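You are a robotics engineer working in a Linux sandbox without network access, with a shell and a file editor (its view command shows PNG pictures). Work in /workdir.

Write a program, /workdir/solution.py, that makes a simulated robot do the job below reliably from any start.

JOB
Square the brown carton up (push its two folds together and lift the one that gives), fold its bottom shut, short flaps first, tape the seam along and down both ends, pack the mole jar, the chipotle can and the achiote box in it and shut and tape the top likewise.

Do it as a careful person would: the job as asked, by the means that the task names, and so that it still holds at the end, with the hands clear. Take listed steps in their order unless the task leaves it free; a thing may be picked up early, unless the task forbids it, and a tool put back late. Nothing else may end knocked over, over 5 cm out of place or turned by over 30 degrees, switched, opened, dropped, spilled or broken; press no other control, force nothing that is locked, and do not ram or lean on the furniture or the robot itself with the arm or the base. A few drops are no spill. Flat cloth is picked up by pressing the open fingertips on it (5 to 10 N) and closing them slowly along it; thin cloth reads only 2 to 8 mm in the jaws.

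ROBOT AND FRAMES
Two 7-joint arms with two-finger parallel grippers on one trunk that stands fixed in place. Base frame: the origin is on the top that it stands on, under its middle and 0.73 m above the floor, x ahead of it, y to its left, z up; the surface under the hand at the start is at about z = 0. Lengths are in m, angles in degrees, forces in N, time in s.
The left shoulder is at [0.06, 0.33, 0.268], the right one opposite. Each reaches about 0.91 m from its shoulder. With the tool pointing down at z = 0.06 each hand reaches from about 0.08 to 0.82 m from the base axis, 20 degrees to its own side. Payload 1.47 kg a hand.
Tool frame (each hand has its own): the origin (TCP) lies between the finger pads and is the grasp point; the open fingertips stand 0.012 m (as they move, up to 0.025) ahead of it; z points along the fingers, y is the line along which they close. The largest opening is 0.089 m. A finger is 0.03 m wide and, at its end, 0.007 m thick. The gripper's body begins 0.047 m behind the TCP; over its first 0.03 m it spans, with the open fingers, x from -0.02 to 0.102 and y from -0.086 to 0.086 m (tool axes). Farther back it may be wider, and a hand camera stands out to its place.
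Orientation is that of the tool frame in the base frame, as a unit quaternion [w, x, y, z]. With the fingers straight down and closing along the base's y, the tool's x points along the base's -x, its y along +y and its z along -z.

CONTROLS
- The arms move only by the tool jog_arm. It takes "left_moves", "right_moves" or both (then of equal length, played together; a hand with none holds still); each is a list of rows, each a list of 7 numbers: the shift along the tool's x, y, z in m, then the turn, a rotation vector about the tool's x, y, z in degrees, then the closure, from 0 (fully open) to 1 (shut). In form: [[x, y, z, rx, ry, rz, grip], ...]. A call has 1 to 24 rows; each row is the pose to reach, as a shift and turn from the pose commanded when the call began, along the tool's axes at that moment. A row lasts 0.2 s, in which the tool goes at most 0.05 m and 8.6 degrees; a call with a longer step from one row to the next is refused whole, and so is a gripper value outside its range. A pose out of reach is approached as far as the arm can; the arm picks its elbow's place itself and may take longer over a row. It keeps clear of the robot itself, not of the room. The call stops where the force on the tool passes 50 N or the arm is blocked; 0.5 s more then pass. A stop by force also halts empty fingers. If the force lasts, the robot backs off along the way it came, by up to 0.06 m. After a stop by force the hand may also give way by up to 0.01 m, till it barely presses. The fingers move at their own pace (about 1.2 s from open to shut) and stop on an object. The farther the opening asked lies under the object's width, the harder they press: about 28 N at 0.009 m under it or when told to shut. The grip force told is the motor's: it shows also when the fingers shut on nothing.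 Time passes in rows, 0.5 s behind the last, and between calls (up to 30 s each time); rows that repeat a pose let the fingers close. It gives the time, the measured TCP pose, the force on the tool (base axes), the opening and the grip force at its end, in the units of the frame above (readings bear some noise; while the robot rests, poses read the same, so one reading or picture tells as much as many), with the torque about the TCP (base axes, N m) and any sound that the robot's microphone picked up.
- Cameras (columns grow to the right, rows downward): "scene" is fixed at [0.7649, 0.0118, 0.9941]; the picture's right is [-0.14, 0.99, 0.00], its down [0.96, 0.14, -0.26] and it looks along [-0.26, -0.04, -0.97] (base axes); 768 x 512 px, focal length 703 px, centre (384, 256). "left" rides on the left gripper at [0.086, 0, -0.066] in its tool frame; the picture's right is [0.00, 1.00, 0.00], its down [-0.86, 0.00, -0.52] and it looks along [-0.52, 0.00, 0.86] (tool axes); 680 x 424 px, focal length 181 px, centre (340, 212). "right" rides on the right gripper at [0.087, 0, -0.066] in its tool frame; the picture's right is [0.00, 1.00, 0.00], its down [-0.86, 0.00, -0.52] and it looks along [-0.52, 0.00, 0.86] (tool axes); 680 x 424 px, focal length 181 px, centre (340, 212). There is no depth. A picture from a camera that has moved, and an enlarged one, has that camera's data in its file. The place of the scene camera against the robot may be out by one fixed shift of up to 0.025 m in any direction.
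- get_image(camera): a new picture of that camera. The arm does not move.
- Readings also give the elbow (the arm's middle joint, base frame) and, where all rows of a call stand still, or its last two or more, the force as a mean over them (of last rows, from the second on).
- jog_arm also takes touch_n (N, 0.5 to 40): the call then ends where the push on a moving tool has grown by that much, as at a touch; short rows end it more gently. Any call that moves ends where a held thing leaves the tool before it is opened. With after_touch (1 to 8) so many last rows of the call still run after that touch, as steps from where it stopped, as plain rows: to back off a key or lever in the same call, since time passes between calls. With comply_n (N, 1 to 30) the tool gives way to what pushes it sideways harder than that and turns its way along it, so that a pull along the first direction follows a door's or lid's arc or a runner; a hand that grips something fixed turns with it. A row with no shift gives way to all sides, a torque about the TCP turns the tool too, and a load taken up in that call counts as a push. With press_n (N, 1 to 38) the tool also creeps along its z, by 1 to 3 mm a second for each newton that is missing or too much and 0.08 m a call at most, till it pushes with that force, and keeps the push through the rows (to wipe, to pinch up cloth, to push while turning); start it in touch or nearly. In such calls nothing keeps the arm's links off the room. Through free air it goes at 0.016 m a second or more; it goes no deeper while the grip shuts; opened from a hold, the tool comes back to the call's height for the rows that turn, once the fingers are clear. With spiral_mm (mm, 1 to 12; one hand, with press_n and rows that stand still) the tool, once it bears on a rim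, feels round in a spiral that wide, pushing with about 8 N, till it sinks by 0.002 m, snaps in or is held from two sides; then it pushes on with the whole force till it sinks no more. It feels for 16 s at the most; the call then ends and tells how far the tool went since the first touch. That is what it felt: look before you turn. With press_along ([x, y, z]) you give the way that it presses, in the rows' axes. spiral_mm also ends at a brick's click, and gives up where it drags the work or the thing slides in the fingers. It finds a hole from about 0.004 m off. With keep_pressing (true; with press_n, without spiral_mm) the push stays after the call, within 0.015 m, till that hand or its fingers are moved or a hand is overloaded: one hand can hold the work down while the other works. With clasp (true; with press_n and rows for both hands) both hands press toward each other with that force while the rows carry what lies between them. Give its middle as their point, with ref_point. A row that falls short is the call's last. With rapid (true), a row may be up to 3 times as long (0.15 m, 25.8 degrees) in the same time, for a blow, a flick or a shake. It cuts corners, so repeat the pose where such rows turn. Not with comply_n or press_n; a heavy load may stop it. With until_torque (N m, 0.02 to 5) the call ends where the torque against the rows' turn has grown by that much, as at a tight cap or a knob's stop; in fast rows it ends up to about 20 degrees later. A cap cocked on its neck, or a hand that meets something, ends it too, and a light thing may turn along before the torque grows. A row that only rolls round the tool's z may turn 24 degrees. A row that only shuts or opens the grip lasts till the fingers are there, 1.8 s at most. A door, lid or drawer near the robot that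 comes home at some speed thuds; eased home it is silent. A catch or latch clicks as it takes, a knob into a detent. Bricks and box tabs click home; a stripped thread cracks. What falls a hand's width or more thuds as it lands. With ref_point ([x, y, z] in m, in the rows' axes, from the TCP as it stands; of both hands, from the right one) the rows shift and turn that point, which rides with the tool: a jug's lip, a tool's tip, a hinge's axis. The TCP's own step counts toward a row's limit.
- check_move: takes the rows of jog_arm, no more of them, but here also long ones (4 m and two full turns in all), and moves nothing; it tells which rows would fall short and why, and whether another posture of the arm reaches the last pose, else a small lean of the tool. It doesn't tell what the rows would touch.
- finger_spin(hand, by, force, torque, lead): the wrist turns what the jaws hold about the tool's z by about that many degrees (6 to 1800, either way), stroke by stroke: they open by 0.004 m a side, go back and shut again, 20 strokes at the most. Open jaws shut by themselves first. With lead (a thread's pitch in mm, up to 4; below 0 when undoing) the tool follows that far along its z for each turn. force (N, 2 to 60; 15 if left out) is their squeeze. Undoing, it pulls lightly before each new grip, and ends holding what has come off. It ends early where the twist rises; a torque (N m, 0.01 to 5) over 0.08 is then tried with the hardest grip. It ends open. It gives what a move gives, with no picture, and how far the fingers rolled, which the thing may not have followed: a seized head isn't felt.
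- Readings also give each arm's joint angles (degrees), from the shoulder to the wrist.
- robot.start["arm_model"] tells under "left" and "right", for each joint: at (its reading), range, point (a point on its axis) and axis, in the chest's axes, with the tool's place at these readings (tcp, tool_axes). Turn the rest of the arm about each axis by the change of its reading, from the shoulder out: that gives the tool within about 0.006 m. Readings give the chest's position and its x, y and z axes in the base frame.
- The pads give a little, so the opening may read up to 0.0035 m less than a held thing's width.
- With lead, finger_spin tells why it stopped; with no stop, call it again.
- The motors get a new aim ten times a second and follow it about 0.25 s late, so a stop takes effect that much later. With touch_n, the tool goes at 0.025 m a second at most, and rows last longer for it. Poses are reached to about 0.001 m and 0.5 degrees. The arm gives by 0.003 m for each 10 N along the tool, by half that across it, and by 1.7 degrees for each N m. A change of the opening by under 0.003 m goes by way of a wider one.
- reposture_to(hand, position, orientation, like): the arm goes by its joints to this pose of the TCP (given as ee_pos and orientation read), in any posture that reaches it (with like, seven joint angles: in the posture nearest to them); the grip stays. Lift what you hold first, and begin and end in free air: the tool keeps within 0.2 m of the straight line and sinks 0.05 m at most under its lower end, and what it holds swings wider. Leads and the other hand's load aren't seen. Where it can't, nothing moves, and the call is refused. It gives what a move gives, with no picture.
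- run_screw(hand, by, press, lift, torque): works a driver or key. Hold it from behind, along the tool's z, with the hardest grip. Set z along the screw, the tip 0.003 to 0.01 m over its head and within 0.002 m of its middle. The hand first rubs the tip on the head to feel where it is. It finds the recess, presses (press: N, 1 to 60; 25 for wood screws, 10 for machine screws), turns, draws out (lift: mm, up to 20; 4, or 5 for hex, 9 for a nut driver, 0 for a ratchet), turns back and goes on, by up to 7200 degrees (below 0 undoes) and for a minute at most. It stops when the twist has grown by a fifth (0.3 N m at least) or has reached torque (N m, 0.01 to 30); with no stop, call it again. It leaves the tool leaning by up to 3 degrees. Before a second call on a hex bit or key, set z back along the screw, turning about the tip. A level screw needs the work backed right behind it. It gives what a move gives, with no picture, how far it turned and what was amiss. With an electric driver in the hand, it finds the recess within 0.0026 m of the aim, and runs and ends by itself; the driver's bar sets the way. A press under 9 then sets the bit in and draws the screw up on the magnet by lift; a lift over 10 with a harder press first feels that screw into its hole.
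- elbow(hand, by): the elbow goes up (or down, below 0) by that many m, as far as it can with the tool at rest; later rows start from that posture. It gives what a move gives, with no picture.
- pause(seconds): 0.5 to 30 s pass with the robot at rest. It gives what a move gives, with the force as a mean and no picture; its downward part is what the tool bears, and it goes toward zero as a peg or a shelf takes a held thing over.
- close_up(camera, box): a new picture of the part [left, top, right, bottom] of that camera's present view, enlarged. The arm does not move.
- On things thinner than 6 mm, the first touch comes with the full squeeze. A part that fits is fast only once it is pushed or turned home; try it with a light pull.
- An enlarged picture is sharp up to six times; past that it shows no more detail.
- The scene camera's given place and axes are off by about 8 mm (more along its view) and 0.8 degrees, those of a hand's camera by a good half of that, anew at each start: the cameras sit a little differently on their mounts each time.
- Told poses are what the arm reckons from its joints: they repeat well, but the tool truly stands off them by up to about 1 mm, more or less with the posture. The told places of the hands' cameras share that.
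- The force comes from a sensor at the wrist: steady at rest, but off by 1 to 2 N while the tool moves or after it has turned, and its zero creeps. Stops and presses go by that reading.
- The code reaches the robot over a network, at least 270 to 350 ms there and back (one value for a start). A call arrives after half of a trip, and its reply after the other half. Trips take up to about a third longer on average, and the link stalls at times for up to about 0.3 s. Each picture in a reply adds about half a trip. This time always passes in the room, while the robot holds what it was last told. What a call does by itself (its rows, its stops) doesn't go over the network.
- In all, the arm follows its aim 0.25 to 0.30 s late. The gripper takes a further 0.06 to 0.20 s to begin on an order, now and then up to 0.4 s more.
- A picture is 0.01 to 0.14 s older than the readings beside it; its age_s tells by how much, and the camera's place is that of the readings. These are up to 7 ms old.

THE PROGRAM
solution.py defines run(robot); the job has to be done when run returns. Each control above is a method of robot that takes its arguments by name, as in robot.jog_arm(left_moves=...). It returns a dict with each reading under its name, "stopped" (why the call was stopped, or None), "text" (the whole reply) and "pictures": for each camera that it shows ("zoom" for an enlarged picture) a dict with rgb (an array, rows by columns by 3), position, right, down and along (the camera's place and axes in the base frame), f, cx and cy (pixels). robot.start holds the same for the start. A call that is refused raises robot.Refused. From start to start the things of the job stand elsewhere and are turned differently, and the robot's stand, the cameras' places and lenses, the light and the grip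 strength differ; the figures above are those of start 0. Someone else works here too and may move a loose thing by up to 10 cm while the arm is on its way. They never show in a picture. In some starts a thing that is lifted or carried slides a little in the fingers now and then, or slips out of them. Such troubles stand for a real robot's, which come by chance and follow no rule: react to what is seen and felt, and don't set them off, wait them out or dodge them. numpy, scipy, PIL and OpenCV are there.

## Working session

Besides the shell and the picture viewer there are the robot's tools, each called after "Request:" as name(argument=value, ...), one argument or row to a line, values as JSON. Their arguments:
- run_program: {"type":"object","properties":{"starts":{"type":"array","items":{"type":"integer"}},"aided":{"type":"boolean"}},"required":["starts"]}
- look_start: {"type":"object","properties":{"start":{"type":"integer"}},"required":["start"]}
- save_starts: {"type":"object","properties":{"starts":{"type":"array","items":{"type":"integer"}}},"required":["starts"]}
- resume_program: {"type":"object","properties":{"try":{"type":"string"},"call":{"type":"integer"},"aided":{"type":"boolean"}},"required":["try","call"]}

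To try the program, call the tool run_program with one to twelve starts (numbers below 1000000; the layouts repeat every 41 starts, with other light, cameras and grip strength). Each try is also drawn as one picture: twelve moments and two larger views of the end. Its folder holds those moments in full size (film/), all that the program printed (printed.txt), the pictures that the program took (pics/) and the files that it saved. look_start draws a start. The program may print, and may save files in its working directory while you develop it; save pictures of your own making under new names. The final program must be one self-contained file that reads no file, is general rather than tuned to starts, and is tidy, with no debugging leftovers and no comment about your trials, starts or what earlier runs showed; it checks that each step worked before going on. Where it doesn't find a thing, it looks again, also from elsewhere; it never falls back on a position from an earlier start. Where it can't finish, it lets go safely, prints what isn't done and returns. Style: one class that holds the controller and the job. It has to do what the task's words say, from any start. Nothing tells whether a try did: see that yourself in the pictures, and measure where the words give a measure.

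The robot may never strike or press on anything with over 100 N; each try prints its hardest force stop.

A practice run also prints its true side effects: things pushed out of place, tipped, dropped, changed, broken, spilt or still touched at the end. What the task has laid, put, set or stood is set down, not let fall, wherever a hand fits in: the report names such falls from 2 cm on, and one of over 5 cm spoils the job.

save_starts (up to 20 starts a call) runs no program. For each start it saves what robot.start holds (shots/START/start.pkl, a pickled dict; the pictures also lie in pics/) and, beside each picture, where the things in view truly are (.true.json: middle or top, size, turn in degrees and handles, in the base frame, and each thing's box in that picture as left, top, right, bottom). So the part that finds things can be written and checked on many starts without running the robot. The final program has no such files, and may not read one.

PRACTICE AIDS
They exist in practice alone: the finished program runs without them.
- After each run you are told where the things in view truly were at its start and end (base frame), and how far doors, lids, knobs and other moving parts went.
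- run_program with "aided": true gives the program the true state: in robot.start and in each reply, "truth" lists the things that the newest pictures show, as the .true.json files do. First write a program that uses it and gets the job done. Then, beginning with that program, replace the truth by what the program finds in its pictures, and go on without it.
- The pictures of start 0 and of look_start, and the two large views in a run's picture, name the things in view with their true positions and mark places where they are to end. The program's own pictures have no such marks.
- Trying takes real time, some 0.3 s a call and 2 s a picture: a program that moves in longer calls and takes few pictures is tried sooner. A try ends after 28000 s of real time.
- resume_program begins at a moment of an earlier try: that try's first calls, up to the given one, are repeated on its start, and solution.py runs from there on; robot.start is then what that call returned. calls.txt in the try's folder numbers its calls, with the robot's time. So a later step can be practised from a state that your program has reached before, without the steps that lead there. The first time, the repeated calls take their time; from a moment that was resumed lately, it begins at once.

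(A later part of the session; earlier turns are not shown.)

```bash
cd /workdir && cat dev/study.py exp.py tab.py last.sh; head -c 5000 runs/026_start27/printed.txt; cat shots/27/pics/*scene*.true.json | head -c 5000
```

```text
import sys,pickle,types,itertools,time
exec(open('/workdir/src/a_geom.py').read()+open('/workdir/src/c_motion.py').read())
np.set_printoptions(precision=3,suppress=True,linewidth=160)
V=vec; I=np.eye(3)
def packer(xl=.25,yl=-.08,wall=-.63):
    b=Packer(types.SimpleNamespace(start=pickle.load(open('/workdir/shots/27/start.pkl','rb'))))
    b.things['table']=[block([.4,0,-.05],I,[2,2,.1])]
    b.things['room']=[block([.3,wall-.1,.5],I,[2,.2,2]),block([.3,wall+1.16+.5,.1],I,[1.2,1,.26]),block([0,0,.5],I,[.08,.08,1]),block([-.3,0,.5],I,[.2,3,2])]
    b.things['leaflet']=[block(V(xl+.03,yl,.13),rot(Y,-26),[.01,.42,.3])]
    return b
GUN=np.array([(.233,-.034,0,.014),(.233,-.034,.02,.014),(.233,-.034,-.02,.014),(.129,.026,0,.058),(.19,-.025,0,.03),(-.05,0,0,.02),(-.01,0,0,.02),(.085,0,0,.03)])
def grasp(gam,side,e=.045):
    """tool pose in gun frame (e,n,z)"""
    return V(e,0,.008),frame(V(sin(gam),0,-cos(gam)),V(side,0,0))
def gunpose(c,psi,s,z,t,G):
    a=rot(UP,psi)@X; u=np.cross(UP,a); Rg=rot(a,-t)@frame(-a,-UP)
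    o=c+s*u+z*UP-Rg@V(.236,-.033,0)
    return (o+Rg@G[0],Rg@G[1],.75)
def load(G): return np.c_[(GUN[:,:3]-G[0])@G[1],GUN[:,3]]
def library(b,c,psi,H,n=2500):
    rng=np.random.default_rng(1); arm=b.arm['left']
    P=c+(rng.uniform([-.07,-.1,H],[.07,.1,H],(n,3)))@rot(UP,psi).T
    lean=rng.uniform(0,65,n); az=rng.uniform(0,360,n); d=np.c_[sin(lean)*cos(az),sin(lean)*sin(az),-cos(lean)]
    R=np.array([frame(z,rng.normal(size=3)) for z in d]); p=P+.012*UP-d*TIP
    q,e=arm.solve(rng.uniform([-100,-60,-110,40,-170,-70,-170],[100,70,110,150,170,130,170],(n,7)),p,R,25)
    ok=(e<1e-3)&(arm.slack(q)>10); C,r=b.body('left',q[ok],1); g=gap_to_blocks(C,r,b.blocks())>.025
    return C[g],r,np.c_[(P-c)@rot(UP,psi),lean,az][ok][g],q[ok][g]
if __name__=='__main__':
  H=float(sys.argv[1])
  for c in (V(.56,-.16,0),V(.56,-.03,0)):
    for psi in (-15,10,35,55,75):
      b=packer(); C,r,info,ql=library(b,c,psi,H); out=[]
      for gam in (-30,0,25):
        best=(-1,)
        for side in (-1,1):
          G=grasp(gam,side); b.load['right']=load(G); g=lambda *w:gunpose(c,psi,*w,G)
          path=[g(.136,H-.05,30),g(.136,H-.05,48),g(.136,H+.015,48),g(0,H+.012,10),g(-.136,H+.012,0),g(-.14,H-.05,0)]
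          hg=b.hand_gap('right',path)
          if hg<.012: continue
          q=b.arm['right'].postures(*path[0][:2],b.joints('right'),b.rng,200)
          if not len(q): continue
          m,tr=b.follow('right',q,path); n=len(densify(path[:3]))
          for k in np.flatnonzero(m>.3)[:12]:
              D,rr=b.body('right',tr[k,[0,n//2,n-1]],.75); gp=gap_to_balls(C,r,D.reshape(-1,3),np.tile(rr,3)); j=gp.argmax()
              best=max(best,(round(float(gp[j]),3),side,round(float(m[k]),1)))
        out.append(best)
      print(H,c[:2],psi,*out,flush=True)
SIDE={'left':1,'right':-1}
def poke(h,P,u,lean,g=1.,tilt=0):
    out=SIDE[h]*u
    R=rot(u,-tilt)@frame(-UP*cos(lean)-out*sin(lean),out)
    return (P-R@V(0,0,TIP-.013*(1-g)**2),R,g)
def both(b,ps,**k): return b.move({h:[p[h] for p in ps] for h in HANDS},**k)
ROLLER=V(-.191,-.033,.008)
GUNBALLS=np.array([(-.188,-.034,.008,.03),(-.084,.026,.008,.058),(-.14,-.025,.008,.03),(.1,0,.008,.02),(.06,0,.008,.02),(-.04,0,.008,.03)])
NONE=(np.array([[0,0,5.]]),np.array([.01]))
def gunpose(c,u,s,z,tilt,lat=0):
    a=np.cross(u,UP); R=rot(a,-tilt)@frame(a,UP)
    return (c+s*u+z*UP+lat*a-R@ROLLER,R,1.)
def gft(b,tag,u):
    """force on gun less weight in (along, lateral, up); moment about lateral axis"""
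    a=np.cross(u,UP); F=b.force('right')+4.1*UP; G=b.force('left')
    x=[l for l in b.reply['text'].split('\n') if not l.startswith(('left','right','chest','time','stopped','hardest','stops so'))]
    print(tag,'R(%.1f %.1f %.1f) M%.2f w%.1f L(%.1f %.1f %.1f)'%(F@u,F@a,F[2],np.array(b.reply['right_torque'])@a,1e3*b.width('right'),G@u,G@a,G[2]),*x)
def sideview(b,h,cam,P,half=.05):
    best=None
    for yaw in (-40,0,40):
      for pitch in (-25,0,25):
        for spin in range(0,360,45):
            Rc=frame(P-cam,UP if abs(unit(P-cam)[2])<.9 else X)@rot(UP,spin)@rot(X,yaw)@rot(Y,pitch); R=Rc@rot(Y,31.1); w=(cam-R@V(.086,0,-.066),R,1.)
            gap=b.hand_gap(h,[w]); tool=hand_balls(1.)
            gap=min(gap,gap_to_balls(w[0]+tool[:,:3]@R.T,tool[:,3],*b.standing(OTHER[h]))-.01)
            if gap>.012:
                m=b.plan(h,[w],b.standing(OTHER[h]),30)[0]-abs(yaw)/200-abs(pitch)/200
                if best is None or m>best[0]: best=m,w
    b.reach(h,[best[1]]); b.peek(h,P,half)
def run(robot):
    b=Dev(robot,state=('020_start27','ready'))
    c=V(.547,-.082,0); u=rot(UP,81.5)@X; a=np.cross(u,UP)
    def g(s,z,t,lat=0,M=np.eye(3),say=True):
        R=M@gunpose(c,u,s,z,t)[1]; b.move({'right':[(c+s*u+z*UP+lat*a-R@ROLLER,R,1)]},step=.005 if say else .02)
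        if say or 'heard' in b.reply['text']: gft(b,'%.3f %.3f %d %.3f'%(s,z,t,lat),u)
    b.shift('left',-.005*UP,step=.002)
    g(-.138,.135,0); g(-.125,.135,0); g(-.125,.178,0); b.show()
    g(-.14,.182,0); g(-.135,.21,0); g(-.106,.208,0); b.mark('hop'); g(-.106,.198,0)
    for s in (-.1,-.09,-.08,-.07,-.06,-.04): g(s,.198,0)
    b.show(); b.mark('mid')
    g(-.04,.2,-30); g(-.04,.203,-40); g(-.04,.215,-50); g(-.04,.225,-60); g(-.04,.235,-75);  g(-.04,.26,-60); g(-.04,.28,-60); g(-.04,.3,-60); g(-.04,.32,-50)
    for i in range(2): b.shift('left',V(0,.06,.05))
    b.shift('left',V(0,.15,.05)); b.peek('scene',c+.19*UP,.12); b.mark('cut')
    for lat in (.03,.022,.016,.011):
        g(0,.21,-10,lat,say=False); g(0,.197,-10,lat,say=False); g(.02,.197,-10,lat); g(.02,.21,-10,lat,say=False)
    g(-.1,.3,-30,say=False); b.show(); b.peek('scene',c+.19*UP,.12)
import json,pickle,numpy as np,glob
def truth(s):
    T={}
    for f in glob.glob(f'/workdir/shots/{s}/pics/*.true.json'):
        for t in json.load(open(f))['things']:
            if t['name'] not in T or len(t)>len(T[t['name']]): T[t['name']]=t
    return T
if __name__=='__main__':
  names={}
  for s in range(41):
    for n in truth(s): names.setdefault(n,[]).append(s)
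  for n,v in names.items(): print(n,len(v))
  for s in (2,5,17): 
    print(s)
    for n,t in truth(s).items(): print('  ',{k:v for k,v in t.items() if k!='box'})
#!/bin/bash
# usage: last.sh cols width pattern [n]
cd /workdir; R=$(ls -d runs/* | sort -V | tail -1); python3 mont.py $1 $2 $(ls $R/pics/*$3.png | sort -V | tail -${4:-99}); tail -1 $R/calls.txt; date
-0.138 0.135 0 0.000 R(-0.2 -0.3 -0.1) M0.07 w22.1 L(-2.7 -1.9 11.1)
-0.125 0.135 0 0.000 R(-3.3 0.3 0.0) M-0.60 w22.1 L(-0.5 -1.3 10.7)
-0.125 0.178 0 0.000 R(-2.4 -0.7 0.0) M-0.55 w22.1 L(0.1 -0.7 10.9)
 wall [87.7] Bb=90 Bt=-2 Fb=90 Ft=3 Lb=91 Rb=90 [0.549, -0.082, 0.181] 82.0 F [-0.7  0.2 10.9] [-1.1 -2.3 -4.1]
-0.140 0.182 0 0.000 R(0.4 -0.2 0.1) M0.07 w22.1 L(-0.7 -0.5 10.6)
-0.135 0.210 0 0.000 R(0.2 -0.0 0.2) M0.08 w22.1 L(-0.6 -0.5 10.8)
-0.106 0.208 0 0.000 R(0.2 -0.0 0.1) M0.07 w22.1 L(-0.7 -0.5 10.6)
MARK hop 122 t=237
-0.106 0.198 0 0.000 R(-0.0 -0.1 5.7) M0.13 w22.1 L(-0.8 -0.5 10.3) heard: rip
-0.100 0.198 0 0.000 R(-1.0 0.1 7.2) M0.13 w22.1 L(-0.8 -0.3 10.4)
-0.090 0.198 0 0.000 R(-0.8 0.6 6.9) M0.13 w22.1 L(-0.6 -0.4 10.2) heard: rip
-0.080 0.198 0 0.000 R(-0.4 0.1 7.7) M0.14 w22.1 L(-0.2 -0.4 10.4) heard: rip
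-0.070 0.198 0 0.000 R(-0.8 -0.1 7.6) M0.13 w22.1 L(-0.2 -0.3 10.2)
-0.060 0.198 0 0.000 R(-0.6 -0.5 7.4) M0.14 w22.1 L(-0.6 -0.4 10.1) heard: rip
-0.040 0.198 0 0.000 R(-0.7 0.3 6.9) M0.13 w22.1 L(-0.7 -0.4 10.4)
 wall [87.7] Bb=90 Bt=-2 Fb=90 Ft=3 Lb=91 Rb=90 [0.549, -0.083, 0.181] 82.0 F [-0.5 -0.6 10.4] [ 0.2 -0.7  2.8]
MARK mid 130 t=247
-0.040 0.200 -30 0.000 R(1.7 0.0 2.4) M0.51 w22.1 L(0.1 -1.2 10.7) heard: rip
-0.040 0.203 -40 0.000 R(0.5 -0.3 -0.1) M-0.13 w22.1 L(-0.2 -1.3 10.8)
-0.040 0.215 -50 0.000 R(-0.1 -0.4 -0.1) M-0.19 w22.1 L(0.1 -1.2 11.0)
halt ['right'] True in row 4 (right hand): the arm was blocked (forearm on something outside); the commanded pos
-0.040 0.225 -60 0.000 R(-0.7 -0.1 0.9) M-0.16 w22.1 L(-0.2 -0.3 4.2) the right forearm leant on something, up to 137 N
halt ['right'] True in row 3 (right hand): the arm was blocked (forearm on something outside); the commanded pos
-0.040 0.235 -75 0.000 R(-0.1 0.2 -0.5) M-0.20 w22.1 L(-0.1 -0.1 3.9) the right forearm leant on something, up to 188 N
halt ['right'] True in row 5 (right hand): the arm was blocked (forearm on something outside); the commanded pos
-0.040 0.260 -60 0.000 R(1.2 -0.3 -0.2) M-0.18 w22.1 L(-0.9 0.6 3.6) the right forearm leant on something, up to 448 N heard: snap
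halt ['right'] True in row 3 (right hand): the arm was blocked (forearm on something outside); the commanded pos
-0.040 0.280 -60 0.000 R(-0.5 0.4 -0.3) M-0.18 w22.1 L(0.5 0.9 2.4) the right forearm leant on something, up to 147 N
halt ['right'] True in row 3 (right hand): the arm was blocked (forearm on something outside); the commanded pos
-0.040 0.300 -60 0.000 R(0.5 0.0 0.1) M-0.17 w22.1 L(0.3 0.2 1.7) the right forearm leant on something, up to 148 N
halt ['right'] True in row 3 (right hand): the arm was blocked (forearm on something outside); the commanded pos
-0.040 0.320 -50 0.000 R(0.2 0.3 -0.2) M-0.18 w22.1 L(0.0 0.1 1.4) the right forearm leant on something, up to 142 N
MARK cut 144 t=276
0.020 0.197 -10 0.030 R(-0.4 0.1 7.2) M0.35 w22.1 L(-0.1 0.1 0.1)
0.020 0.197 -10 0.022 R(0.2 0.2 6.5) M0.49 w22.1 L(-0.1 0.1 0.2)
0.020 0.197 -10 0.016 R(-0.9 0.1 7.7) M0.37 w22.1 L(0.1 -0.3 0.1)
0.000 0.197 -10 0.011 R(0.0 0.1 4.3) M0.29 w22.1 L(0.5 -0.2 0.0) heard: rip
0.020 0.197 -10 0.011 R(-0.8 0.0 7.5) M0.35 w22.1 L(0.4 -0.1 0.0)
halt ['right'] True in row 10 (right hand): the arm was blocked (forearm on something outside); the commanded po
-0.100 0.300 -30 0.000 R(-0.1 -0.6 0.6) M-0.05 w22.1 L(0.3 0.5 0.3) the right forearm leant on something, up to 145 N heard: snap
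 wall [87.7] Bb=90 Fb=90 Lb=91 Rb=90 [0.545, -0.082, 0.181] 82.0 F [0.5 0.2 0.3] [-0.6  0.  -3.5]
{"time_s": 0.0, "things": [{"name": "mole jar", "centre": [0.476, 0.28, 0.038], "size": [0.054, 0.054, 0.068], "yaw": -104.0, "tilt": 0, "foot_top_z": [0.004, 0.072], "box": [537, 174, 577, 216]}, {"name": "brown carton inside", "top": [0.575, -0.16, 0.089], "size": [0.228, 0.158], "yaw": 90.0}, {"name": "chipotle can", "centre": [0.389, 0.319, 0.027], "size": [0.056, 0.056, 0.046], "yaw": -122.0, "tilt": 0, "foot_top_z": [0.004, 0.05], "box": [536, 131, 574, 171]}, {"name": "achiote box", "centre": [0.302, 0.358, 0.019], "size": [0.085, 0.045, 0.03], "yaw": -110.0, "tilt": 0, "foot_top_z": [0.004, 0.034], "box": [528, 95, 578, 123]}, {"name": "carton leaflet", "centre": [0.22, -0.075, 0.133], "size": [0.42, 0.193, 0.265], "yaw": 90.0, "tilt": 0, "foot_top_z": [0.0, 0.265], "box": [159, 0, 445, 225]}, {"name": "brown carton left top flap", "centre": [0.44, -0.195, 0.009], "handles": [[0.405, -0.195, 0.009]], "moves": "turns", "axis": [0.0, -1.0, -0.03], "pivot": [0.483, -0.195, 0.009], "now": 0.0, "shut_open": [90.0, 0.0], "box": [245, 233, 348, 308]}, {"name": "brown carton front top flap", "centre": [0.436, -0.16, 0.002], "handles": [[0.401, -0.16, 0.002]], "moves": "turns", "axis": [0.0, 1.0, 0.0], "pivot": [0.479, -0.16, 0.002], "now": 0.0, "shut_open": [90.0, 0.0], "box": [245, 232, 351, 275]}, {"name": "brown carton back top flap", "centre": [0.436, 0.01, 0.012], "handles": [[0.401, 0.01, 0.012]], "moves": "turns", "axis": [0.0, -1.0, 0.0], "pivot": [0.479, 0.01, 0.012], "now": 0.0, "shut_open": [90.0, 0.0], "box": [336, 189, 475, 272]}, {"name": "brown carton left wall", "centre": [0.53, -0.195, 0.009], "moves": "turns", "axis": [1.0, 0.0, 0.0], "pivot": [0.53, -0.11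, 0.01], "now": 2.0, "shut_open": [90.0, 0.0], "box": [256, 275, 368, 361]}, {"name": "aluminum tray", "centre": [0.389, 0.319, 0.007], "size": [0.15, 0.3, 0.014], "yaw": -114.0, "tilt": 0, "foot_top_z": [0.0, 0.014], "box": [510, 84, 596, 234]}, {"name": "brown carton back wall", "centre": [0.53, 0.01, 0.012], "moves": "turns", "axis": [1.0, 0.0, 0.0], "pivot": [0.53, 0.13, 0.01], "now": 178.0, "shut_open": [90.0, 0.0], "box": [349, 229, 500, 328]}, {"name": "brown carton left bottom flap", "centre": [0.62, -0.195, 0.009], "handles": [[0.655, -0.168, 0.01]], "moves": "turns", "axis": [0.0, 1.0, 0.03], "pivot": [0.577, -0.195, 0.009], "now": 0.0, "shut_open": [90.0, 0.0], "box": [274, 326, 383, 409]}, {"name": "brown carton front bottom flap", "centre": [0.624, -0.16, 0.002], "handles": [[0.659, -0.199, 0.002]], "moves": "turns", "axis": [0.0, -1.0, 0.0], "pivot": [0.581, -0.16, 0.002], "now": 0.0, "shut_open": [90.0, 0.0], "box": [289, 328, 424, 411]}, {"name": "brown carton back bottom flap", "centre": [0.624, 0.01, 0.012], "handles": [[0.659, 0.049, 0.012]], "moves": "turns", "axis": [0.0, 1.0, 0.0], "pivot": [0.581, 0.01, 0.012], "now": 0.0, "shut_open": [90.0, 0.0], "box": [371, 282, 518, 375]}, {"name": "red tape gun", "centre": [0.511, -0.415, 0.029], "size": [0.307, 0.125, 0.058], "yaw": -180.0, "tilt": 0, "foot_top_z": [0.0, 0.058], "handles": [[0.604, -0.398, 0.029]], "box": [130, 249, 221, 437]}]}
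```

View /workdir/start0/pics/000_scene.png

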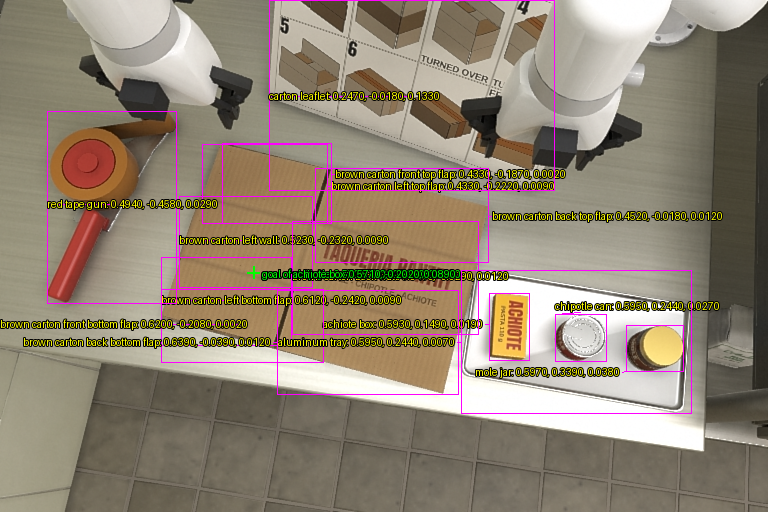

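```bash
cd /workdir && cat > /tmp/a.py <<'E'
import sys; sys.path.insert(0,'dev')
exec(open('dev/study.py').read().split("if __name__")[0])
from lib import readlog
b=packer()
for n,k,o in readlog('runs/026_start27'):
    if 'leant' in o.get('text',''):
        q=np.array([o['right_joint angles']]); B=b.arm['right'].balls(q)[0]; r=b.arm['right'].radii
        i=(B[:,0]-r).argmin(); print(q[0],i,B[i],(B[:,0]-r).min(), 'miny',(B[:,1]-r).min(), (B[:,1]-r).argmin())
E
python3 /tmp/a.py; ls runs/026_start27; ls runs/004_start0/pics runs/005_start0/pics | head -40
```

```text
[  67.   -51.9  -56.6  166.3 -153.5   66.1  174.7] 2 [-0.04   -0.3473  0.3113] -0.08996356217357691 miny -0.6425037946448388 7
[  68.   -53.1  -59.1  166.5 -155.1   67.5  175. ] 2 [-0.04   -0.3499  0.3101] -0.08997728428770485 miny -0.6472232081631266 7
[  67.5  -51.6  -59.   165.5 -155.3   66.6  174.1] 2 [-0.0397 -0.348   0.3116] -0.08972023551151054 miny -0.6433774363287635 7
[  67.7  -52.6  -59.3  165.5 -154.9   66.6  173.4] 2 [-0.0399 -0.349   0.3106] -0.0899409994479583 miny -0.6460474634392004 7
[  67.3  -52.3  -58.7  165.4 -154.4   66.1  173.2] 2 [-0.04   -0.3481  0.3109] -0.08998641416662598 miny -0.6448406645049715 7
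[  65.4  -50.2  -56.5  165.2 -153.2   64.9  174.2] 2 [-0.0399 -0.3433  0.3129] -0.08986977705251209 miny -0.6375217483755561 7
[  68.   -57.7  -39.9  154.  -129.8   60.   129.3] 2 [-0.0412 -0.3528  0.3055] -0.0911723635976514 miny -0.6455319525150014 7
calls.txt
film
film.png
log.pkl
pics
printed.txt
solution.py
state_cut.pkl
state_hop.pkl
state_mid.pkl
runs/004_start0/pics:
000_left.json
000_left.png
000_right.json
000_right.png
000_scene.json
000_scene.png
002_zoom.json
002_zoom.png
003_zoom.json
003_zoom.png
006_zoom.json
006_zoom.png
011_right.json
011_right.png
012_zoom.json
012_zoom.png

runs/005_start0/pics:
000_left.json
000_left.png
000_right.json
000_right.png
000_scene.json
000_scene.png
003_right.json
003_right.png
004_zoom.json
004_zoom.png
007_right.json
007_right.png
008_zoom.json
008_zoom.png
010_right.json
010_right.png
012_zoom.json
012_zoom.png
014_right.json
014_right.png
015_zoom.json
```

```bash
cd /workdir && python3 mont.py 3 640 $(for s in 1 3 6 9 12 15; do ls shots/$s/pics/*scene.png; done)
```

```text
(no output)
```

View /tmp/m.png

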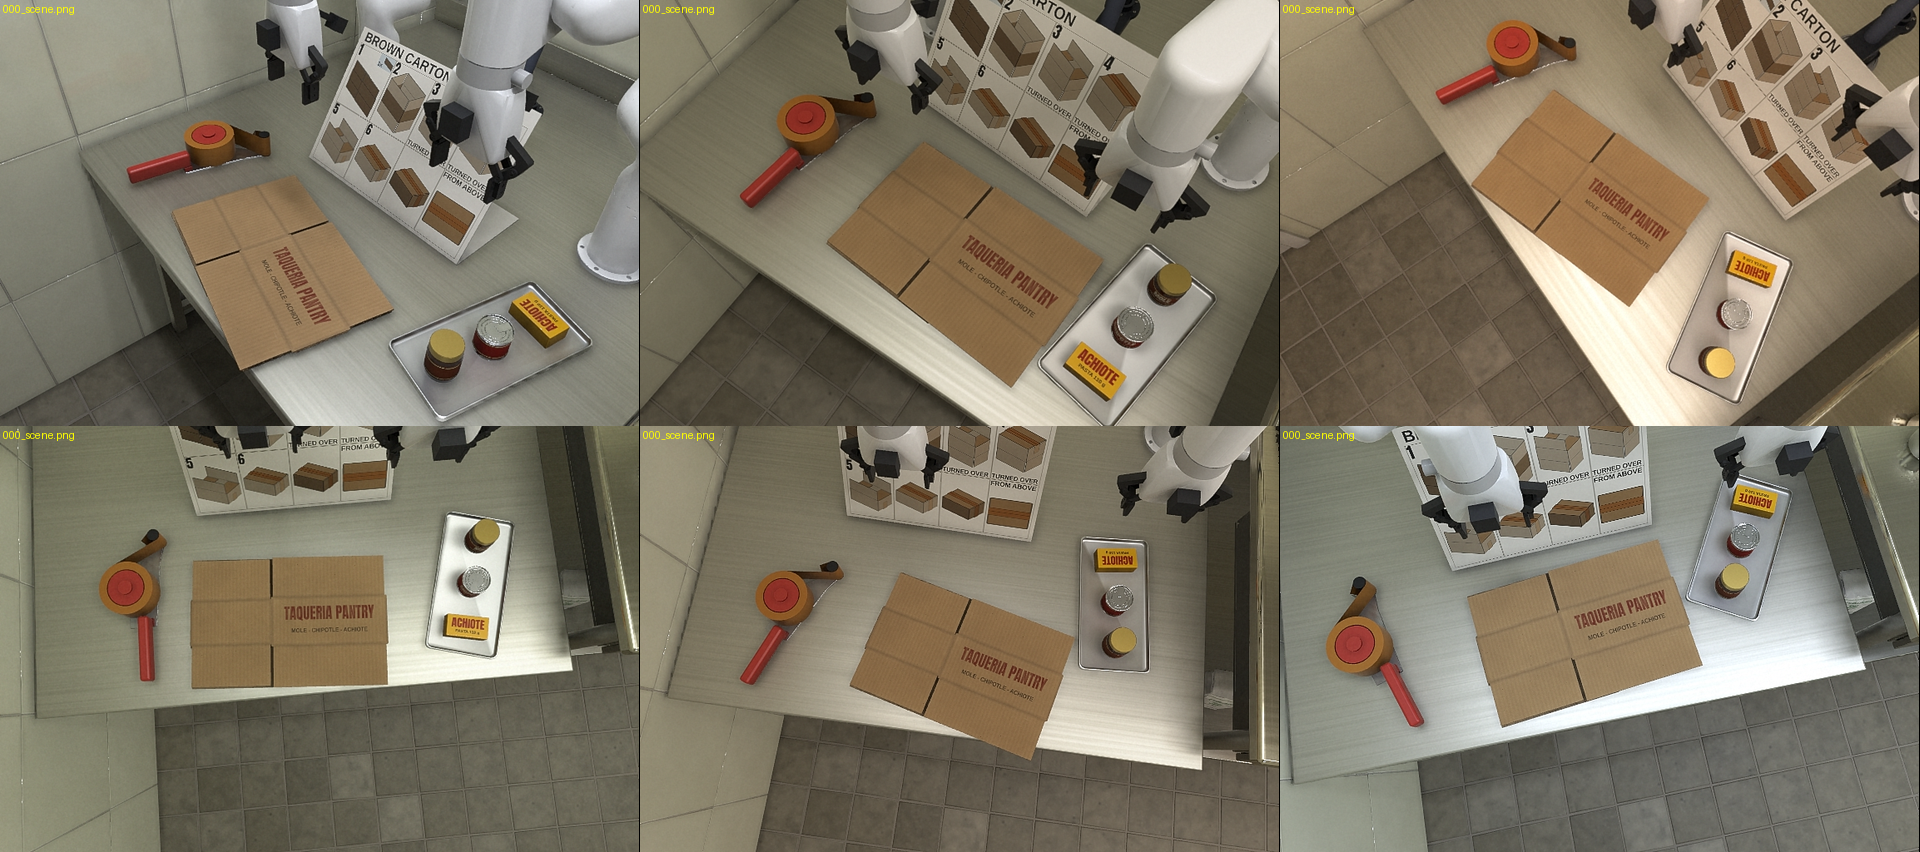

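```bash
cd /workdir && python3 mont.py 4 480 $(for s in 1 3 6 9 12 15; do ls shots/$s/pics/*right.png shots/$s/pics/*left.png; done); cat > /tmp/a.py <<'E'
import sys; sys.path.insert(0,'.')
import tab,pickle,numpy as np
for s in range(41):
    T=tab.truth(s); d=pickle.load(open(f'shots/{s}/start.pkl','rb'))
    f=lambda n:'%5.2f %5.2f %4.0f'%(*T[n]['centre'][:2],T[n]['yaw']) if n in T else ' '*16
    tm=[n for n in T if 'timer' in n]
    i=T['brown carton inside']; y=np.radians(i['yaw'])
    c=np.array(i['top'][:2])+.085*np.array([np.cos(y),np.sin(y)])-.045*np.array([np.sin(y),-np.cos(y)])
    print('%2d'%s,'C %5.2f %5.2f %4.0f'%(*c,i['yaw']),'| L',f('carton leaflet'),'| G',f('red tape gun'),'| T',f('aluminum tray'),'|',f(tm[0])[:11] if tm else '')
E
python3 /tmp/a.py
```

```text
 0 C  0.54 -0.11   84 | L  0.25 -0.02   78 | G  0.49 -0.46  170 | T  0.59  0.24   -1 | 
 1 C  0.56 -0.05   78 | L  0.22 -0.05   93 | G  0.52 -0.40  171 | T  0.39  0.32 -102 | 
 2 C  0.54 -0.10   93 | L  0.24 -0.09   85 | G                  | T  0.50  0.31   75 | 
 3 C  0.50  0.00   85 | L  0.20 -0.04   83 | G  0.49 -0.38  176 | T  0.47  0.31   79 | 
 4 C  0.56 -0.09   65 | L  0.25 -0.12   91 | G                  | T  0.50  0.27  -66 |  0.41  0.56
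 5 C  0.55 -0.02   93 | L  0.24 -0.04   83 | G                  | T                  |  0.41  0.61
 6 C  0.63 -0.09  107 | L  0.24 -0.02   89 | G  0.61 -0.43  174 | T  0.55  0.27  -61 | 
 7 C  0.56 -0.13  101 | L  0.29 -0.14   90 | G                  | T  0.59  0.27  -89 | 
 8 C  0.56  0.03   96 | L  0.27 -0.09   84 | G                  | T  0.47  0.35   95 | 
 9 C  0.56 -0.16   86 | L  0.22 -0.12   90 | G                  | T  0.52  0.23   75 | 
10 C  0.53 -0.12   75 | L  0.24 -0.14   92 | G  0.53 -0.44 -175 | T  0.42  0.20  -84 | 
11 C  0.62 -0.11   78 | L  0.30 -0.16   71 | G  0.64 -0.45 -174 | T                  |  0.46  0.56
12 C  0.66 -0.08   76 | L  0.27 -0.18   89 | G  0.62 -0.48  159 | T  0.49  0.22  -86 |  0.46  0.56
13 C  0.59 -0.10   99 | L  0.26 -0.03   87 | G  0.60 -0.47 -172 | T                  | 
14 C  0.53 -0.12   90 | L  0.22 -0.12   90 | G  0.51 -0.47 -180 | T  0.41  0.25  115 | 
15 C  0.53 -0.10   96 | L  0.26 -0.14   93 | G  0.52 -0.51 -160 | T  0.42  0.25 -120 |  0.36  0.56
16 C  0.60 -0.03   83 | L  0.27  0.00   76 | G                  | T                  |  0.46  0.56
17 C  0.45  0.25  156 | L  0.20  0.04  137 | G  0.70  0.03 -130 | T  0.23  0.54  -39 | -0.14  0.65
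18 C  0.54 -0.05  123 | L  0.21  0.01   85 | G                  | T                  |  0.41  0.61
19 C  0.50 -0.16   79 | L  0.20 -0.06   91 | G  0.51 -0.49  177 | T                  | 
20 C  0.55  0.02   86 | L  0.21 -0.04   80 | G                  | T  0.44  0.32   98 | 
21 C  0.61 -0.06   93 | L  0.27 -0.03   74 | G                  | T                  |  0.46  0.66
22 C  0.56 -0.13   85 | L  0.22 -0.12   90 | G  0.51 -0.47 -180 | T  0.41  0.26  126 | 
23 C  0.65 -0.14   75 | L  0.32 -0.14   76 | G                  | T  0.55  0.31  -83 |  0.46  0.56
24 C  0.58 -0.13   85 | L  0.24 -0.21   90 | G  0.54 -0.44  175 | T  0.49  0.23 -110 | 
25 C  0.55 -0.09  122 | L  0.21 -0.04  100 | G                  | T  0.41  0.33 -107 |  0.41  0.61
26 C  0.61 -0.15   90 | L  0.24 -0.01   70 | G  0.60 -0.48 -166 | T                  | 
27 C  0.53 -0.07   90 | L  0.22 -0.07   90 | G  0.51 -0.41 -180 | T  0.39  0.32 -114 | 
28 C  0.56 -0.08   91 | L  0.24 -0.10   86 | G                  | T  0.45  0.29  -79 |  0.36  0.56
29 C  0.65 -0.08   88 | L  0.28 -0.03   94 | G                  | T  0.60  0.31   57 |  0.46  0.61
30 C  0.68 -0.12   98 | L  0.38 -0.13  100 | G                  | T                  |  0.56  0.56
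31 C  0.61 -0.07  107 | L  0.28 -0.01   84 | G                  | T                  |  0.46  0.56
32 C  0.58 -0.03   78 | L  0.27 -0.05   82 | G                  | T  0.47  0.29  -86 |  0.41  0.61
33 C  0.63 -0.15   77 | L  0.26 -0.10   90 | G  0.61 -0.47  171 | T                  |  0.46  0.56
34 C  0.65 -0.10   78 | L  0.28 -0.01   86 | G                  | T  0.60  0.28   58 |  0.46  0.56
35 C  0.54 -0.11   95 | L  0.20 -0.03   98 | G  0.50 -0.51  153 | T  0.51  0.26 -129 | 
36 C  0.60 -0.07   78 | L  0.32  0.01   89 | G  0.59 -0.43 -175 | T  0.51  0.33  -87 |  0.41  0.61
37 C  0.50 -0.05  107 | L  0.21 -0.03   93 | G                  | T  0.49  0.32  103 |  0.36  0.56
38 C  0.63 -0.12   81 | L  0.40 -0.10  148 | G  0.62 -0.49  166 | T  0.45  0.26  131 | 
39 C  0.62 -0.07  118 | L  0.26 -0.12   99 | G                  | T                  |  0.46  0.56
40 C  0.53 -0.07   90 | L  0.22 -0.07   90 | G  0.51 -0.41 -180 | T  0.54  0.35  -72 | 
```

View /tmp/m.png

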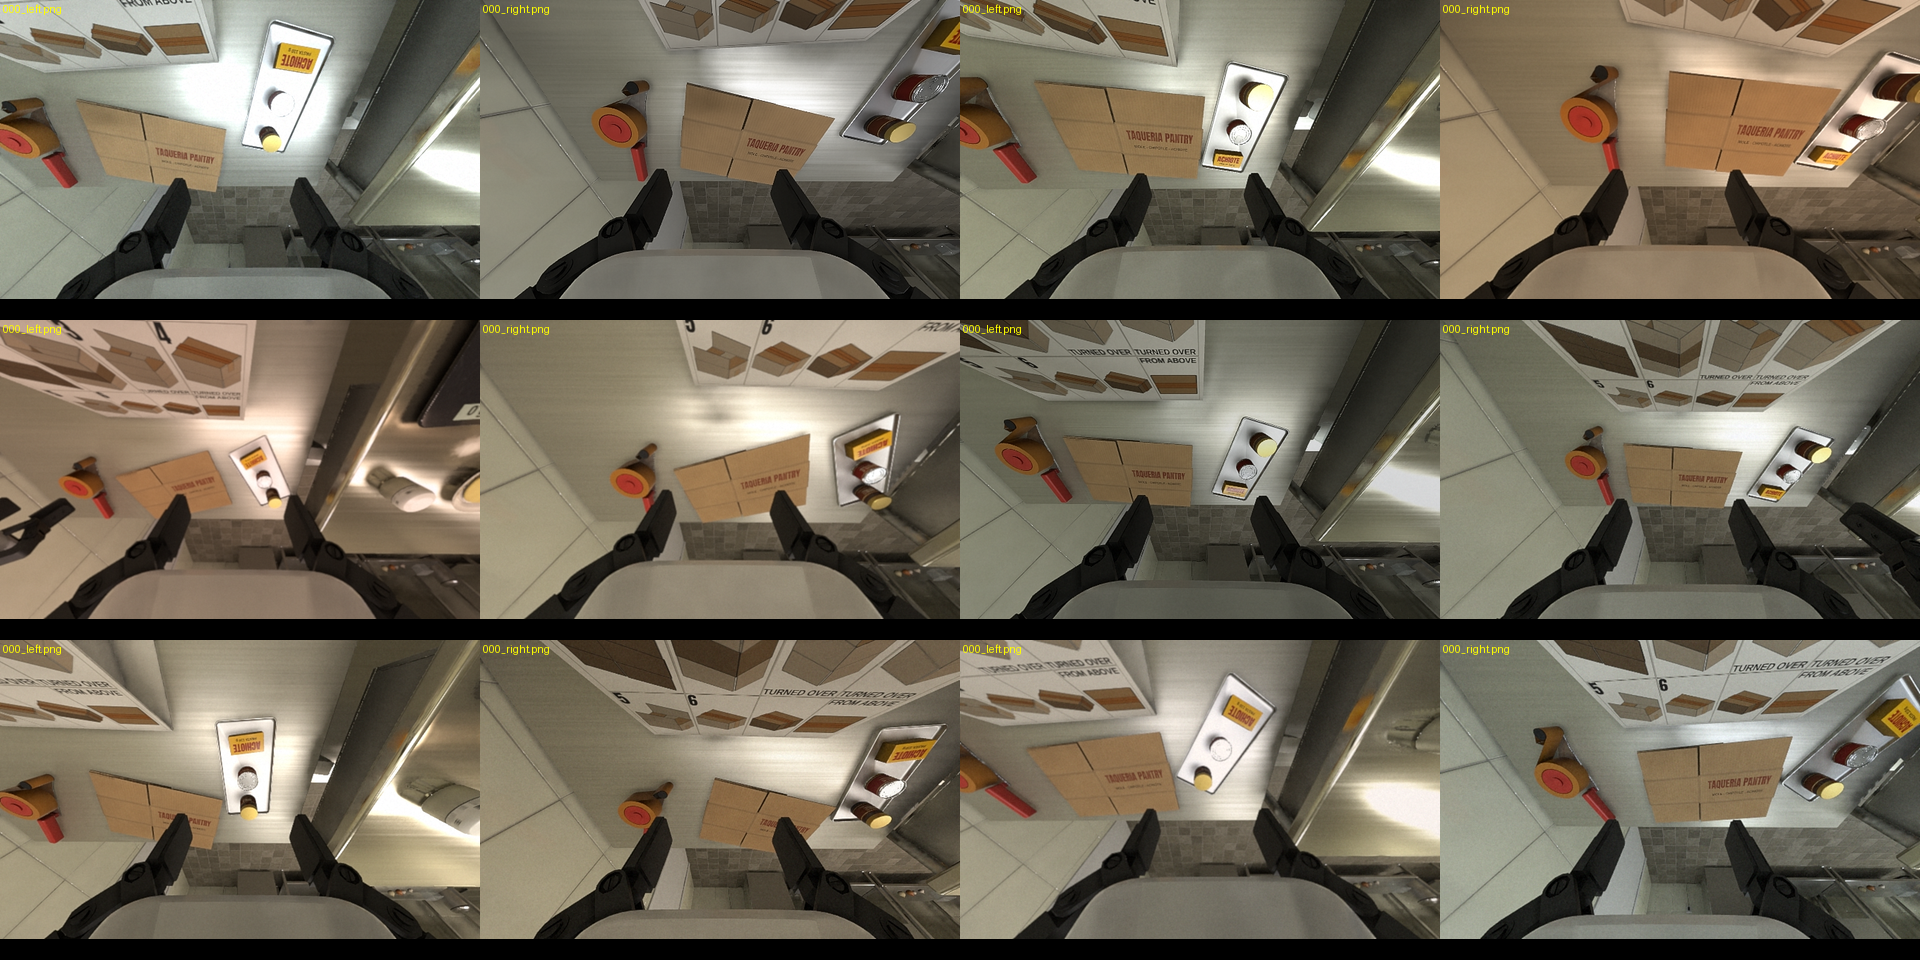

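```bash
cd /workdir && cat > /tmp/a.py <<'E'
exec(open('dev/study.py').read().split("if __name__")[0])
G=grasp(0,-1)
for H in (.107,.19):
 for xl,yl,wall,c in ((.2,-.04,-.6,V(.53,-.03,0)),(.26,-.14,-.7,V(.58,-.12,0)),(.24,-.21,-.7,V(.58,-.12,0)),(.38,-.13,-.7,V(.69,-.12,0)),(.32,.0,-.65,V(.63,-.06,0))):
  b=packer(xl,yl,wall); b.load['right']=load(G); out=[]
  for t in (0,-15):
   for psi in (0,15,30):
    g=lambda *w:gunpose(c,psi,*w,G)
    path=[g(-.16,H+.03,t),g(-.14,H-.06,t),g(-.136,H+.015,t),g(.03,H+.012,t),g(.03,H+.1,t)]
    q=b.arm['right'].postures(*path[0][:2],b.joints('right'),b.rng,200)
    m,tr=b.follow('right',q,path); out.append('%.2f/%.3f'%(m.max(),b.hand_gap('right',path)))
    if psi==15 and t==0: qq=q[m.argmax()]
  print(H,xl,yl,*out,qq.round())
E
python3 /tmp/a.py
```

```text
0.107 0.2 -0.04 0.47/0.036 0.20/0.036 0.48/0.036 0.27/0.036 0.22/0.036 0.47/0.036 [ 79.  32. -80. 151. -12. -75.  36.]
0.107 0.26 -0.14 -0.05/0.036 0.56/0.036 0.94/0.036 0.06/0.036 0.59/0.036 1.00/0.036 [-44.  18.  38. 143. -25. -65.  -1.]
0.107 0.24 -0.21 0.31/0.036 0.55/0.036 1.00/0.036 0.05/0.036 0.59/0.036 1.00/0.036 [ 116.  -26. -119.  144.  -22.  -61.  -13.]
0.107 0.38 -0.13 -0.15/0.036 0.62/0.036 1.00/0.036 0.04/0.036 0.65/0.036 1.00/0.036 [ 29.  40. -48. 114. -25. -69.  41.]
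0.107 0.32 0.0 0.19/0.036 0.51/0.036 0.91/0.036 0.19/0.036 0.54/0.036 1.00/0.036 [ 42.  29. -48. 131. -17. -69.  29.]
0.19 0.2 -0.04 0.87/0.119 0.78/0.119 0.80/0.119 0.60/0.119 0.75/0.119 0.71/0.119 [ 11.  -8.  -2. 151.  -8. -54.   4.]
0.19 0.26 -0.14 0.58/0.119 1.00/0.119 1.00/0.119 0.54/0.119 1.00/0.119 1.00/0.119 [ 89. -34. -82. 144.  -8. -45. -28.]
0.19 0.24 -0.21 0.80/0.119 1.00/0.119 1.00/0.119 0.64/0.119 1.00/0.119 1.00/0.119 [ 89. -34. -82. 144.  -8. -45. -28.]
0.19 0.38 -0.13 0.51/0.119 1.00/0.119 1.00/0.119 0.71/0.119 1.00/0.119 1.00/0.119 [-21.  20.  14. 116. -31. -48.  17.]
0.19 0.32 0.0 0.73/0.119 1.00/0.119 1.00/0.119 0.90/0.119 1.00/0.119 1.00/0.119 [-20.  10.  22. 131. -17. -51.   7.]
```

```bash
cd /workdir && cat dev/common.py > exp.py && cat >> exp.py <<'E'
def run(robot):
    b=Dev(robot,27); u=Y; a=X; A=V(.53,-.28,.004); 
    def right(P,lean):
        R=frame(-UP*cos(lean)+u*sin(lean),-u); return (P-R@V(-.015,0,TIP),R,1.)
    def left(P,lean,g=.45):
        R=frame(-UP*cos(lean)-u*sin(lean),a); return (P-R@V(0,-OPENING/2*(1-g),TIP-.013*(1-g)**2),R,g)
    C=lambda th:A+.24*u+.17*(cos(th)*u+sin(th)*UP)
    b.reach('right',[right(A-.02*u+.08*UP,7),right(A-.02*u,7),right(A+.1*u,20)])
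    b.reach('left',[left(C(2)+.02*u+.08*UP,15),left(C(2)+.02*u,15),left(C(90),15),left(C(130)+.1*u,15)])
    for ln in (0,-15,-30,30,15,7):
        P=A-.02*u-.004*UP+max(0,.03*sin(ln))*UP
        if ln<0: P=P+.15*a+.05*u
        b.move({'right':[right(P+.03*UP,ln),right(P+.004*UP,ln)]}); b.move({'right':[right(P-.004*UP,ln)]},step=.001,touch_n=3)
        p,R=b.measured('right'); print('R',ln,'%.4f'%min((p+R@V(x,0,TIP))[2] for x in (-.015,.015)),b.force('right'))
        if ln!=7: b.shift('right',.03*UP)
    for ln in (30,15):
        P=C(2)+.02*u-.01*UP+.007*sin(ln)*UP
        b.move({'left':[left(P+.006*UP,ln)]}); b.move({'left':[left(P-.004*UP,ln)]},step=.001,touch_n=3)
        p,R=b.measured('left'); print('L',ln,'%.4f'%(p+R@V(0,-b.width('left')/2-.007,TIP-.013*.55**2))[2],b.width('left'),b.force('left'))
        b.shift('left',.01*UP)
    b.mark('low')
E
python3 build.py exp.py && python3 dev/mock.py 27 | head
```

```text
reach right 1.0 [ 17.  11. -19. 126.  15.  45.  78.]
reach left 1.0 [ 21.  13.  -2. 122.  22.  42.   2.]
R 0 -0.0040 [0. 0. 0.]
R -15 -0.0040 [0. 0. 0.]
R -30 -0.0040 [0. 0. 0.]
R 30 -0.0040 [0. 0. 0.]
R 15 -0.0040 [0. 0. 0.]
R 7 -0.0040 [0. 0. 0.]
L 30 -0.0041 0.04884000000000001 [0. 0. 0.]
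L 15 -0.0041 0.04884000000000001 [0. 0. 0.]
```

Request:
run_program(
  starts=[27],
  aided=true,
)

```text
start 27: the program ran to its end; ended at 58 s after 29 calls; force stops 1, the hardest at 50 N; side effects: none; picture: runs/027_start27/film.png
truly, at the start (base frame, m): mole jar middle [0.476, 0.28, 0.038], turned -104.0 degrees; brown carton inside top [0.575, -0.16, 0.089], turned 90.0 degrees; chipotle can middle [0.389, 0.319, 0.027], turned -122.0 degrees; achiote box middle [0.302, 0.358, 0.019], turned -110.0 degrees; carton leaflet middle [0.22, -0.075, 0.133], turned 90.0 degrees; brown carton left top flap middle [0.44, -0.195, 0.009], turned to 0.0 degrees (shut 90.0, open 0.0); brown carton front top flap middle [0.436, -0.16, 0.002], turned to 0.0 degrees (shut 90.0, open 0.0); brown carton back top flap middle [0.436, 0.01, 0.012], turned to 0.0 degrees (shut 90.0, open 0.0); brown carton left wall middle [0.53, -0.195, 0.009], turned to 2.0 degrees (shut 90.0, open 0.0); aluminum tray middle [0.389, 0.319, 0.007], turned -114.0 degrees; brown carton back wall middle [0.53, 0.01, 0.012], turned to 178.0 degrees (shut 90.0, open 0.0); brown carton left bottom flap middle [0.62, -0.195, 0.009], turned to 0.0 degrees (shut 90.0, open 0.0); brown carton front bottom flap middle [0.624, -0.16, 0.002], turned to 0.0 degrees (shut 90.0, open 0.0); brown carton back bottom flap middle [0.624, 0.01, 0.012], turned to 0.0 degrees (shut 90.0, open 0.0); red tape gun middle [0.511, -0.415, 0.029], turned -180.0 degrees
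truly, at the end (base frame, m): brown carton middle [0.53, -0.16, 0.002], turned 90.0 degrees; mole jar middle [0.476, 0.28, 0.038], turned -104.0 degrees; brown carton inside top [0.575, -0.16, 0.089], turned 90.0 degrees; chipotle can middle [0.389, 0.319, 0.027], turned -122.0 degrees; achiote box middle [0.302, 0.358, 0.019], turned -110.0 degrees; red tape gun middle [0.511, -0.415, 0.029], turned -180.0 degrees; brown carton back wall middle [0.53, 0.01, 0.012], turned to 178.0 degrees (shut 90.0, open 0.0); brown carton left wall middle [0.53, -0.195, 0.009], turned to 2.0 degrees (shut 90.0, open 0.0); brown carton left top flap middle [0.44, -0.195, 0.009], turned to 0.0 degrees (shut 90.0, open 0.0); brown carton left bottom flap middle [0.62, -0.195, 0.009], turned to 0.0 degrees (shut 90.0, open 0.0); brown carton back bottom flap middle [0.624, 0.01, 0.012], turned to 0.0 degrees (shut 90.0, open 0.0); brown carton back top flap middle [0.436, 0.01, 0.012], turned to 0.0 degrees (shut 90.0, open 0.0); brown carton front top flap middle [0.436, -0.16, 0.002], turned to 0.0 degrees (shut 90.0, open 0.0); brown carton front bottom flap middle [0.624, -0.16, 0.002], turned to 0.0 degrees (shut 90.0, open 0.0); aluminum tray middle [0.389, 0.319, 0.007], turned -114.0 degrees; carton leaflet middle [0.22, -0.075, 0.133], turned 90.0 degrees
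truly, parts that move: brown carton left top flap turns from 90 (shut) to 0 (open) degrees: 0 at the start, 0 to 0 on the way, 0 at the end; brown carton front top flap turns from 90 (shut) to 0 (open) degrees: 0 at the start, 0 to 0 on the way, 0 at the end; brown carton back top flap turns from 90 (shut) to 0 (open) degrees: 0 at the start, 0 to 0 on the way, 0 at the end; brown carton left wall turns from 90 (shut) to 0 (open) degrees: 2 at the start, 2 to 2 on the way, 2 at the end; brown carton back wall turns from 90 (shut) to 0 (open) degrees: 178 at the start, 178 to 178 on the way, 178 at the end; brown carton left bottom flap turns from 90 (shut) to 0 (open) degrees: 0 at the start, 0 to 0 on the way, 0 at the end; brown carton front bottom flap turns from 90 (shut) to 0 (open) degrees: 0 at the start, 0 to 0 on the way, 0 at the end; brown carton back bottom flap turns from 90 (shut) to 0 (open) degrees: 0 at the start, 0 to 0 on the way, 0 at the end
reach right 1.0 [ 17.  11. -19. 126.  15.  45.  78.]
reach left 1.0 [ 21.  13.  -2. 122.  22.  42.   2.]
halt ['right'] False in row 6 (right hand): the force on the tool changed by as much as was asked; the commanded 
R 0 -0.0004 [0.1 0.3 0.3]
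halt ['right'] False in row 8 (right hand): the force on the tool changed by as much as was asked; the commanded 
R -15 -0.0005 [0.  0.2 1.2]
halt ['right'] False in row 7 (right hand): the force on the tool changed by as much as was asked; the commanded 
R -30 -0.0003 [-0.3  0.   0.4]
halt ['right'] True in row 10 (right hand): the force on the tool passed its limit at 50 N (the readings are fro
halt ['right'] True in row 2 (right hand): the force on the tool changed by as much as was asked; the commanded 
R 30 0.0155 [-0.4  0.4  1.3]
halt ['right'] False in row 8 (right hand): the force on the tool changed by as much as was asked; the commanded 
R 15 -0.0003 [-0.4  0.2  0.6]
halt ['right'] False in row 6 (right hand): the force on the tool changed by as much as was asked; the commanded 
R 7 -0.0002 [0.5 0.3 0.4]
halt ['left'] False in row 8 (left hand): the force on the tool changed by as much as was asked; the commanded p
L 30 0.0007 0.0489 [ 0.  -0.1  0.8]
halt ['left'] False in row 8 (left hand): the force on the tool changed by as much as was asked; the commanded p
L 15 0.0008 0.0489 [-0.3  0.5  0.5]
MARK low 29 t=58
```

```bash
cd /workdir && cat dev/common.py > exp.py && cat >> exp.py <<'E'
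def run(robot):
    b=Dev(robot,state=('027_start27','low')); u=Y; a=X; A=V(.53,-.28,.004); 
    KR=V(-.015,0,TIP); KL=V(0,-.0244,.0219)
    def right(P,lean):
        R=frame(-UP*cos(lean)+u*sin(lean),-u); return (P-R@KR,R,1.)
    def left(P,lean,g=.45):
        R=frame(-UP*cos(lean)-u*sin(lean),a); return (P-R@KL,R,g)
    C=lambda th:A+.24*u+.17*(cos(th)*u+sin(th)*UP)
    def st(tag):
        l,r=b.measured('left'),b.measured('right'); l=l[0]+l[1]@KL; r=r[0]+r[1]@KR
        print(tag,(1e3*l).round(1),(1e3*r).round(1),'span %.1f'%(1e3*norm(l-r)),b.force('left').round(1),b.force('right').round(1)); return norm(l-r)
    def go(d,lift,**k): b.move({'left':[left(C(2)-d*u+lift*UP,15)],'right':[right(A+d*u-.0005*UP,7)]},step=.003); return st('%.3f %.3f'%(d,lift))
    go(-.02,0); go(.007,0); s0=go(.007,.012)
    for d in np.arange(.010,.034,.003):
        if go(d,.012)<s0-.0015: break
    b.show()
    for lift in (.03,.05,.07): go(d,lift)
    b.show(); b.mark('pop'); b.peek('left',b.aim['left'][0],.04)
E
python3 build.py exp.py && python3 dev/mock.py 27 027_start27 low | grep -c halt
```

```text
0
```

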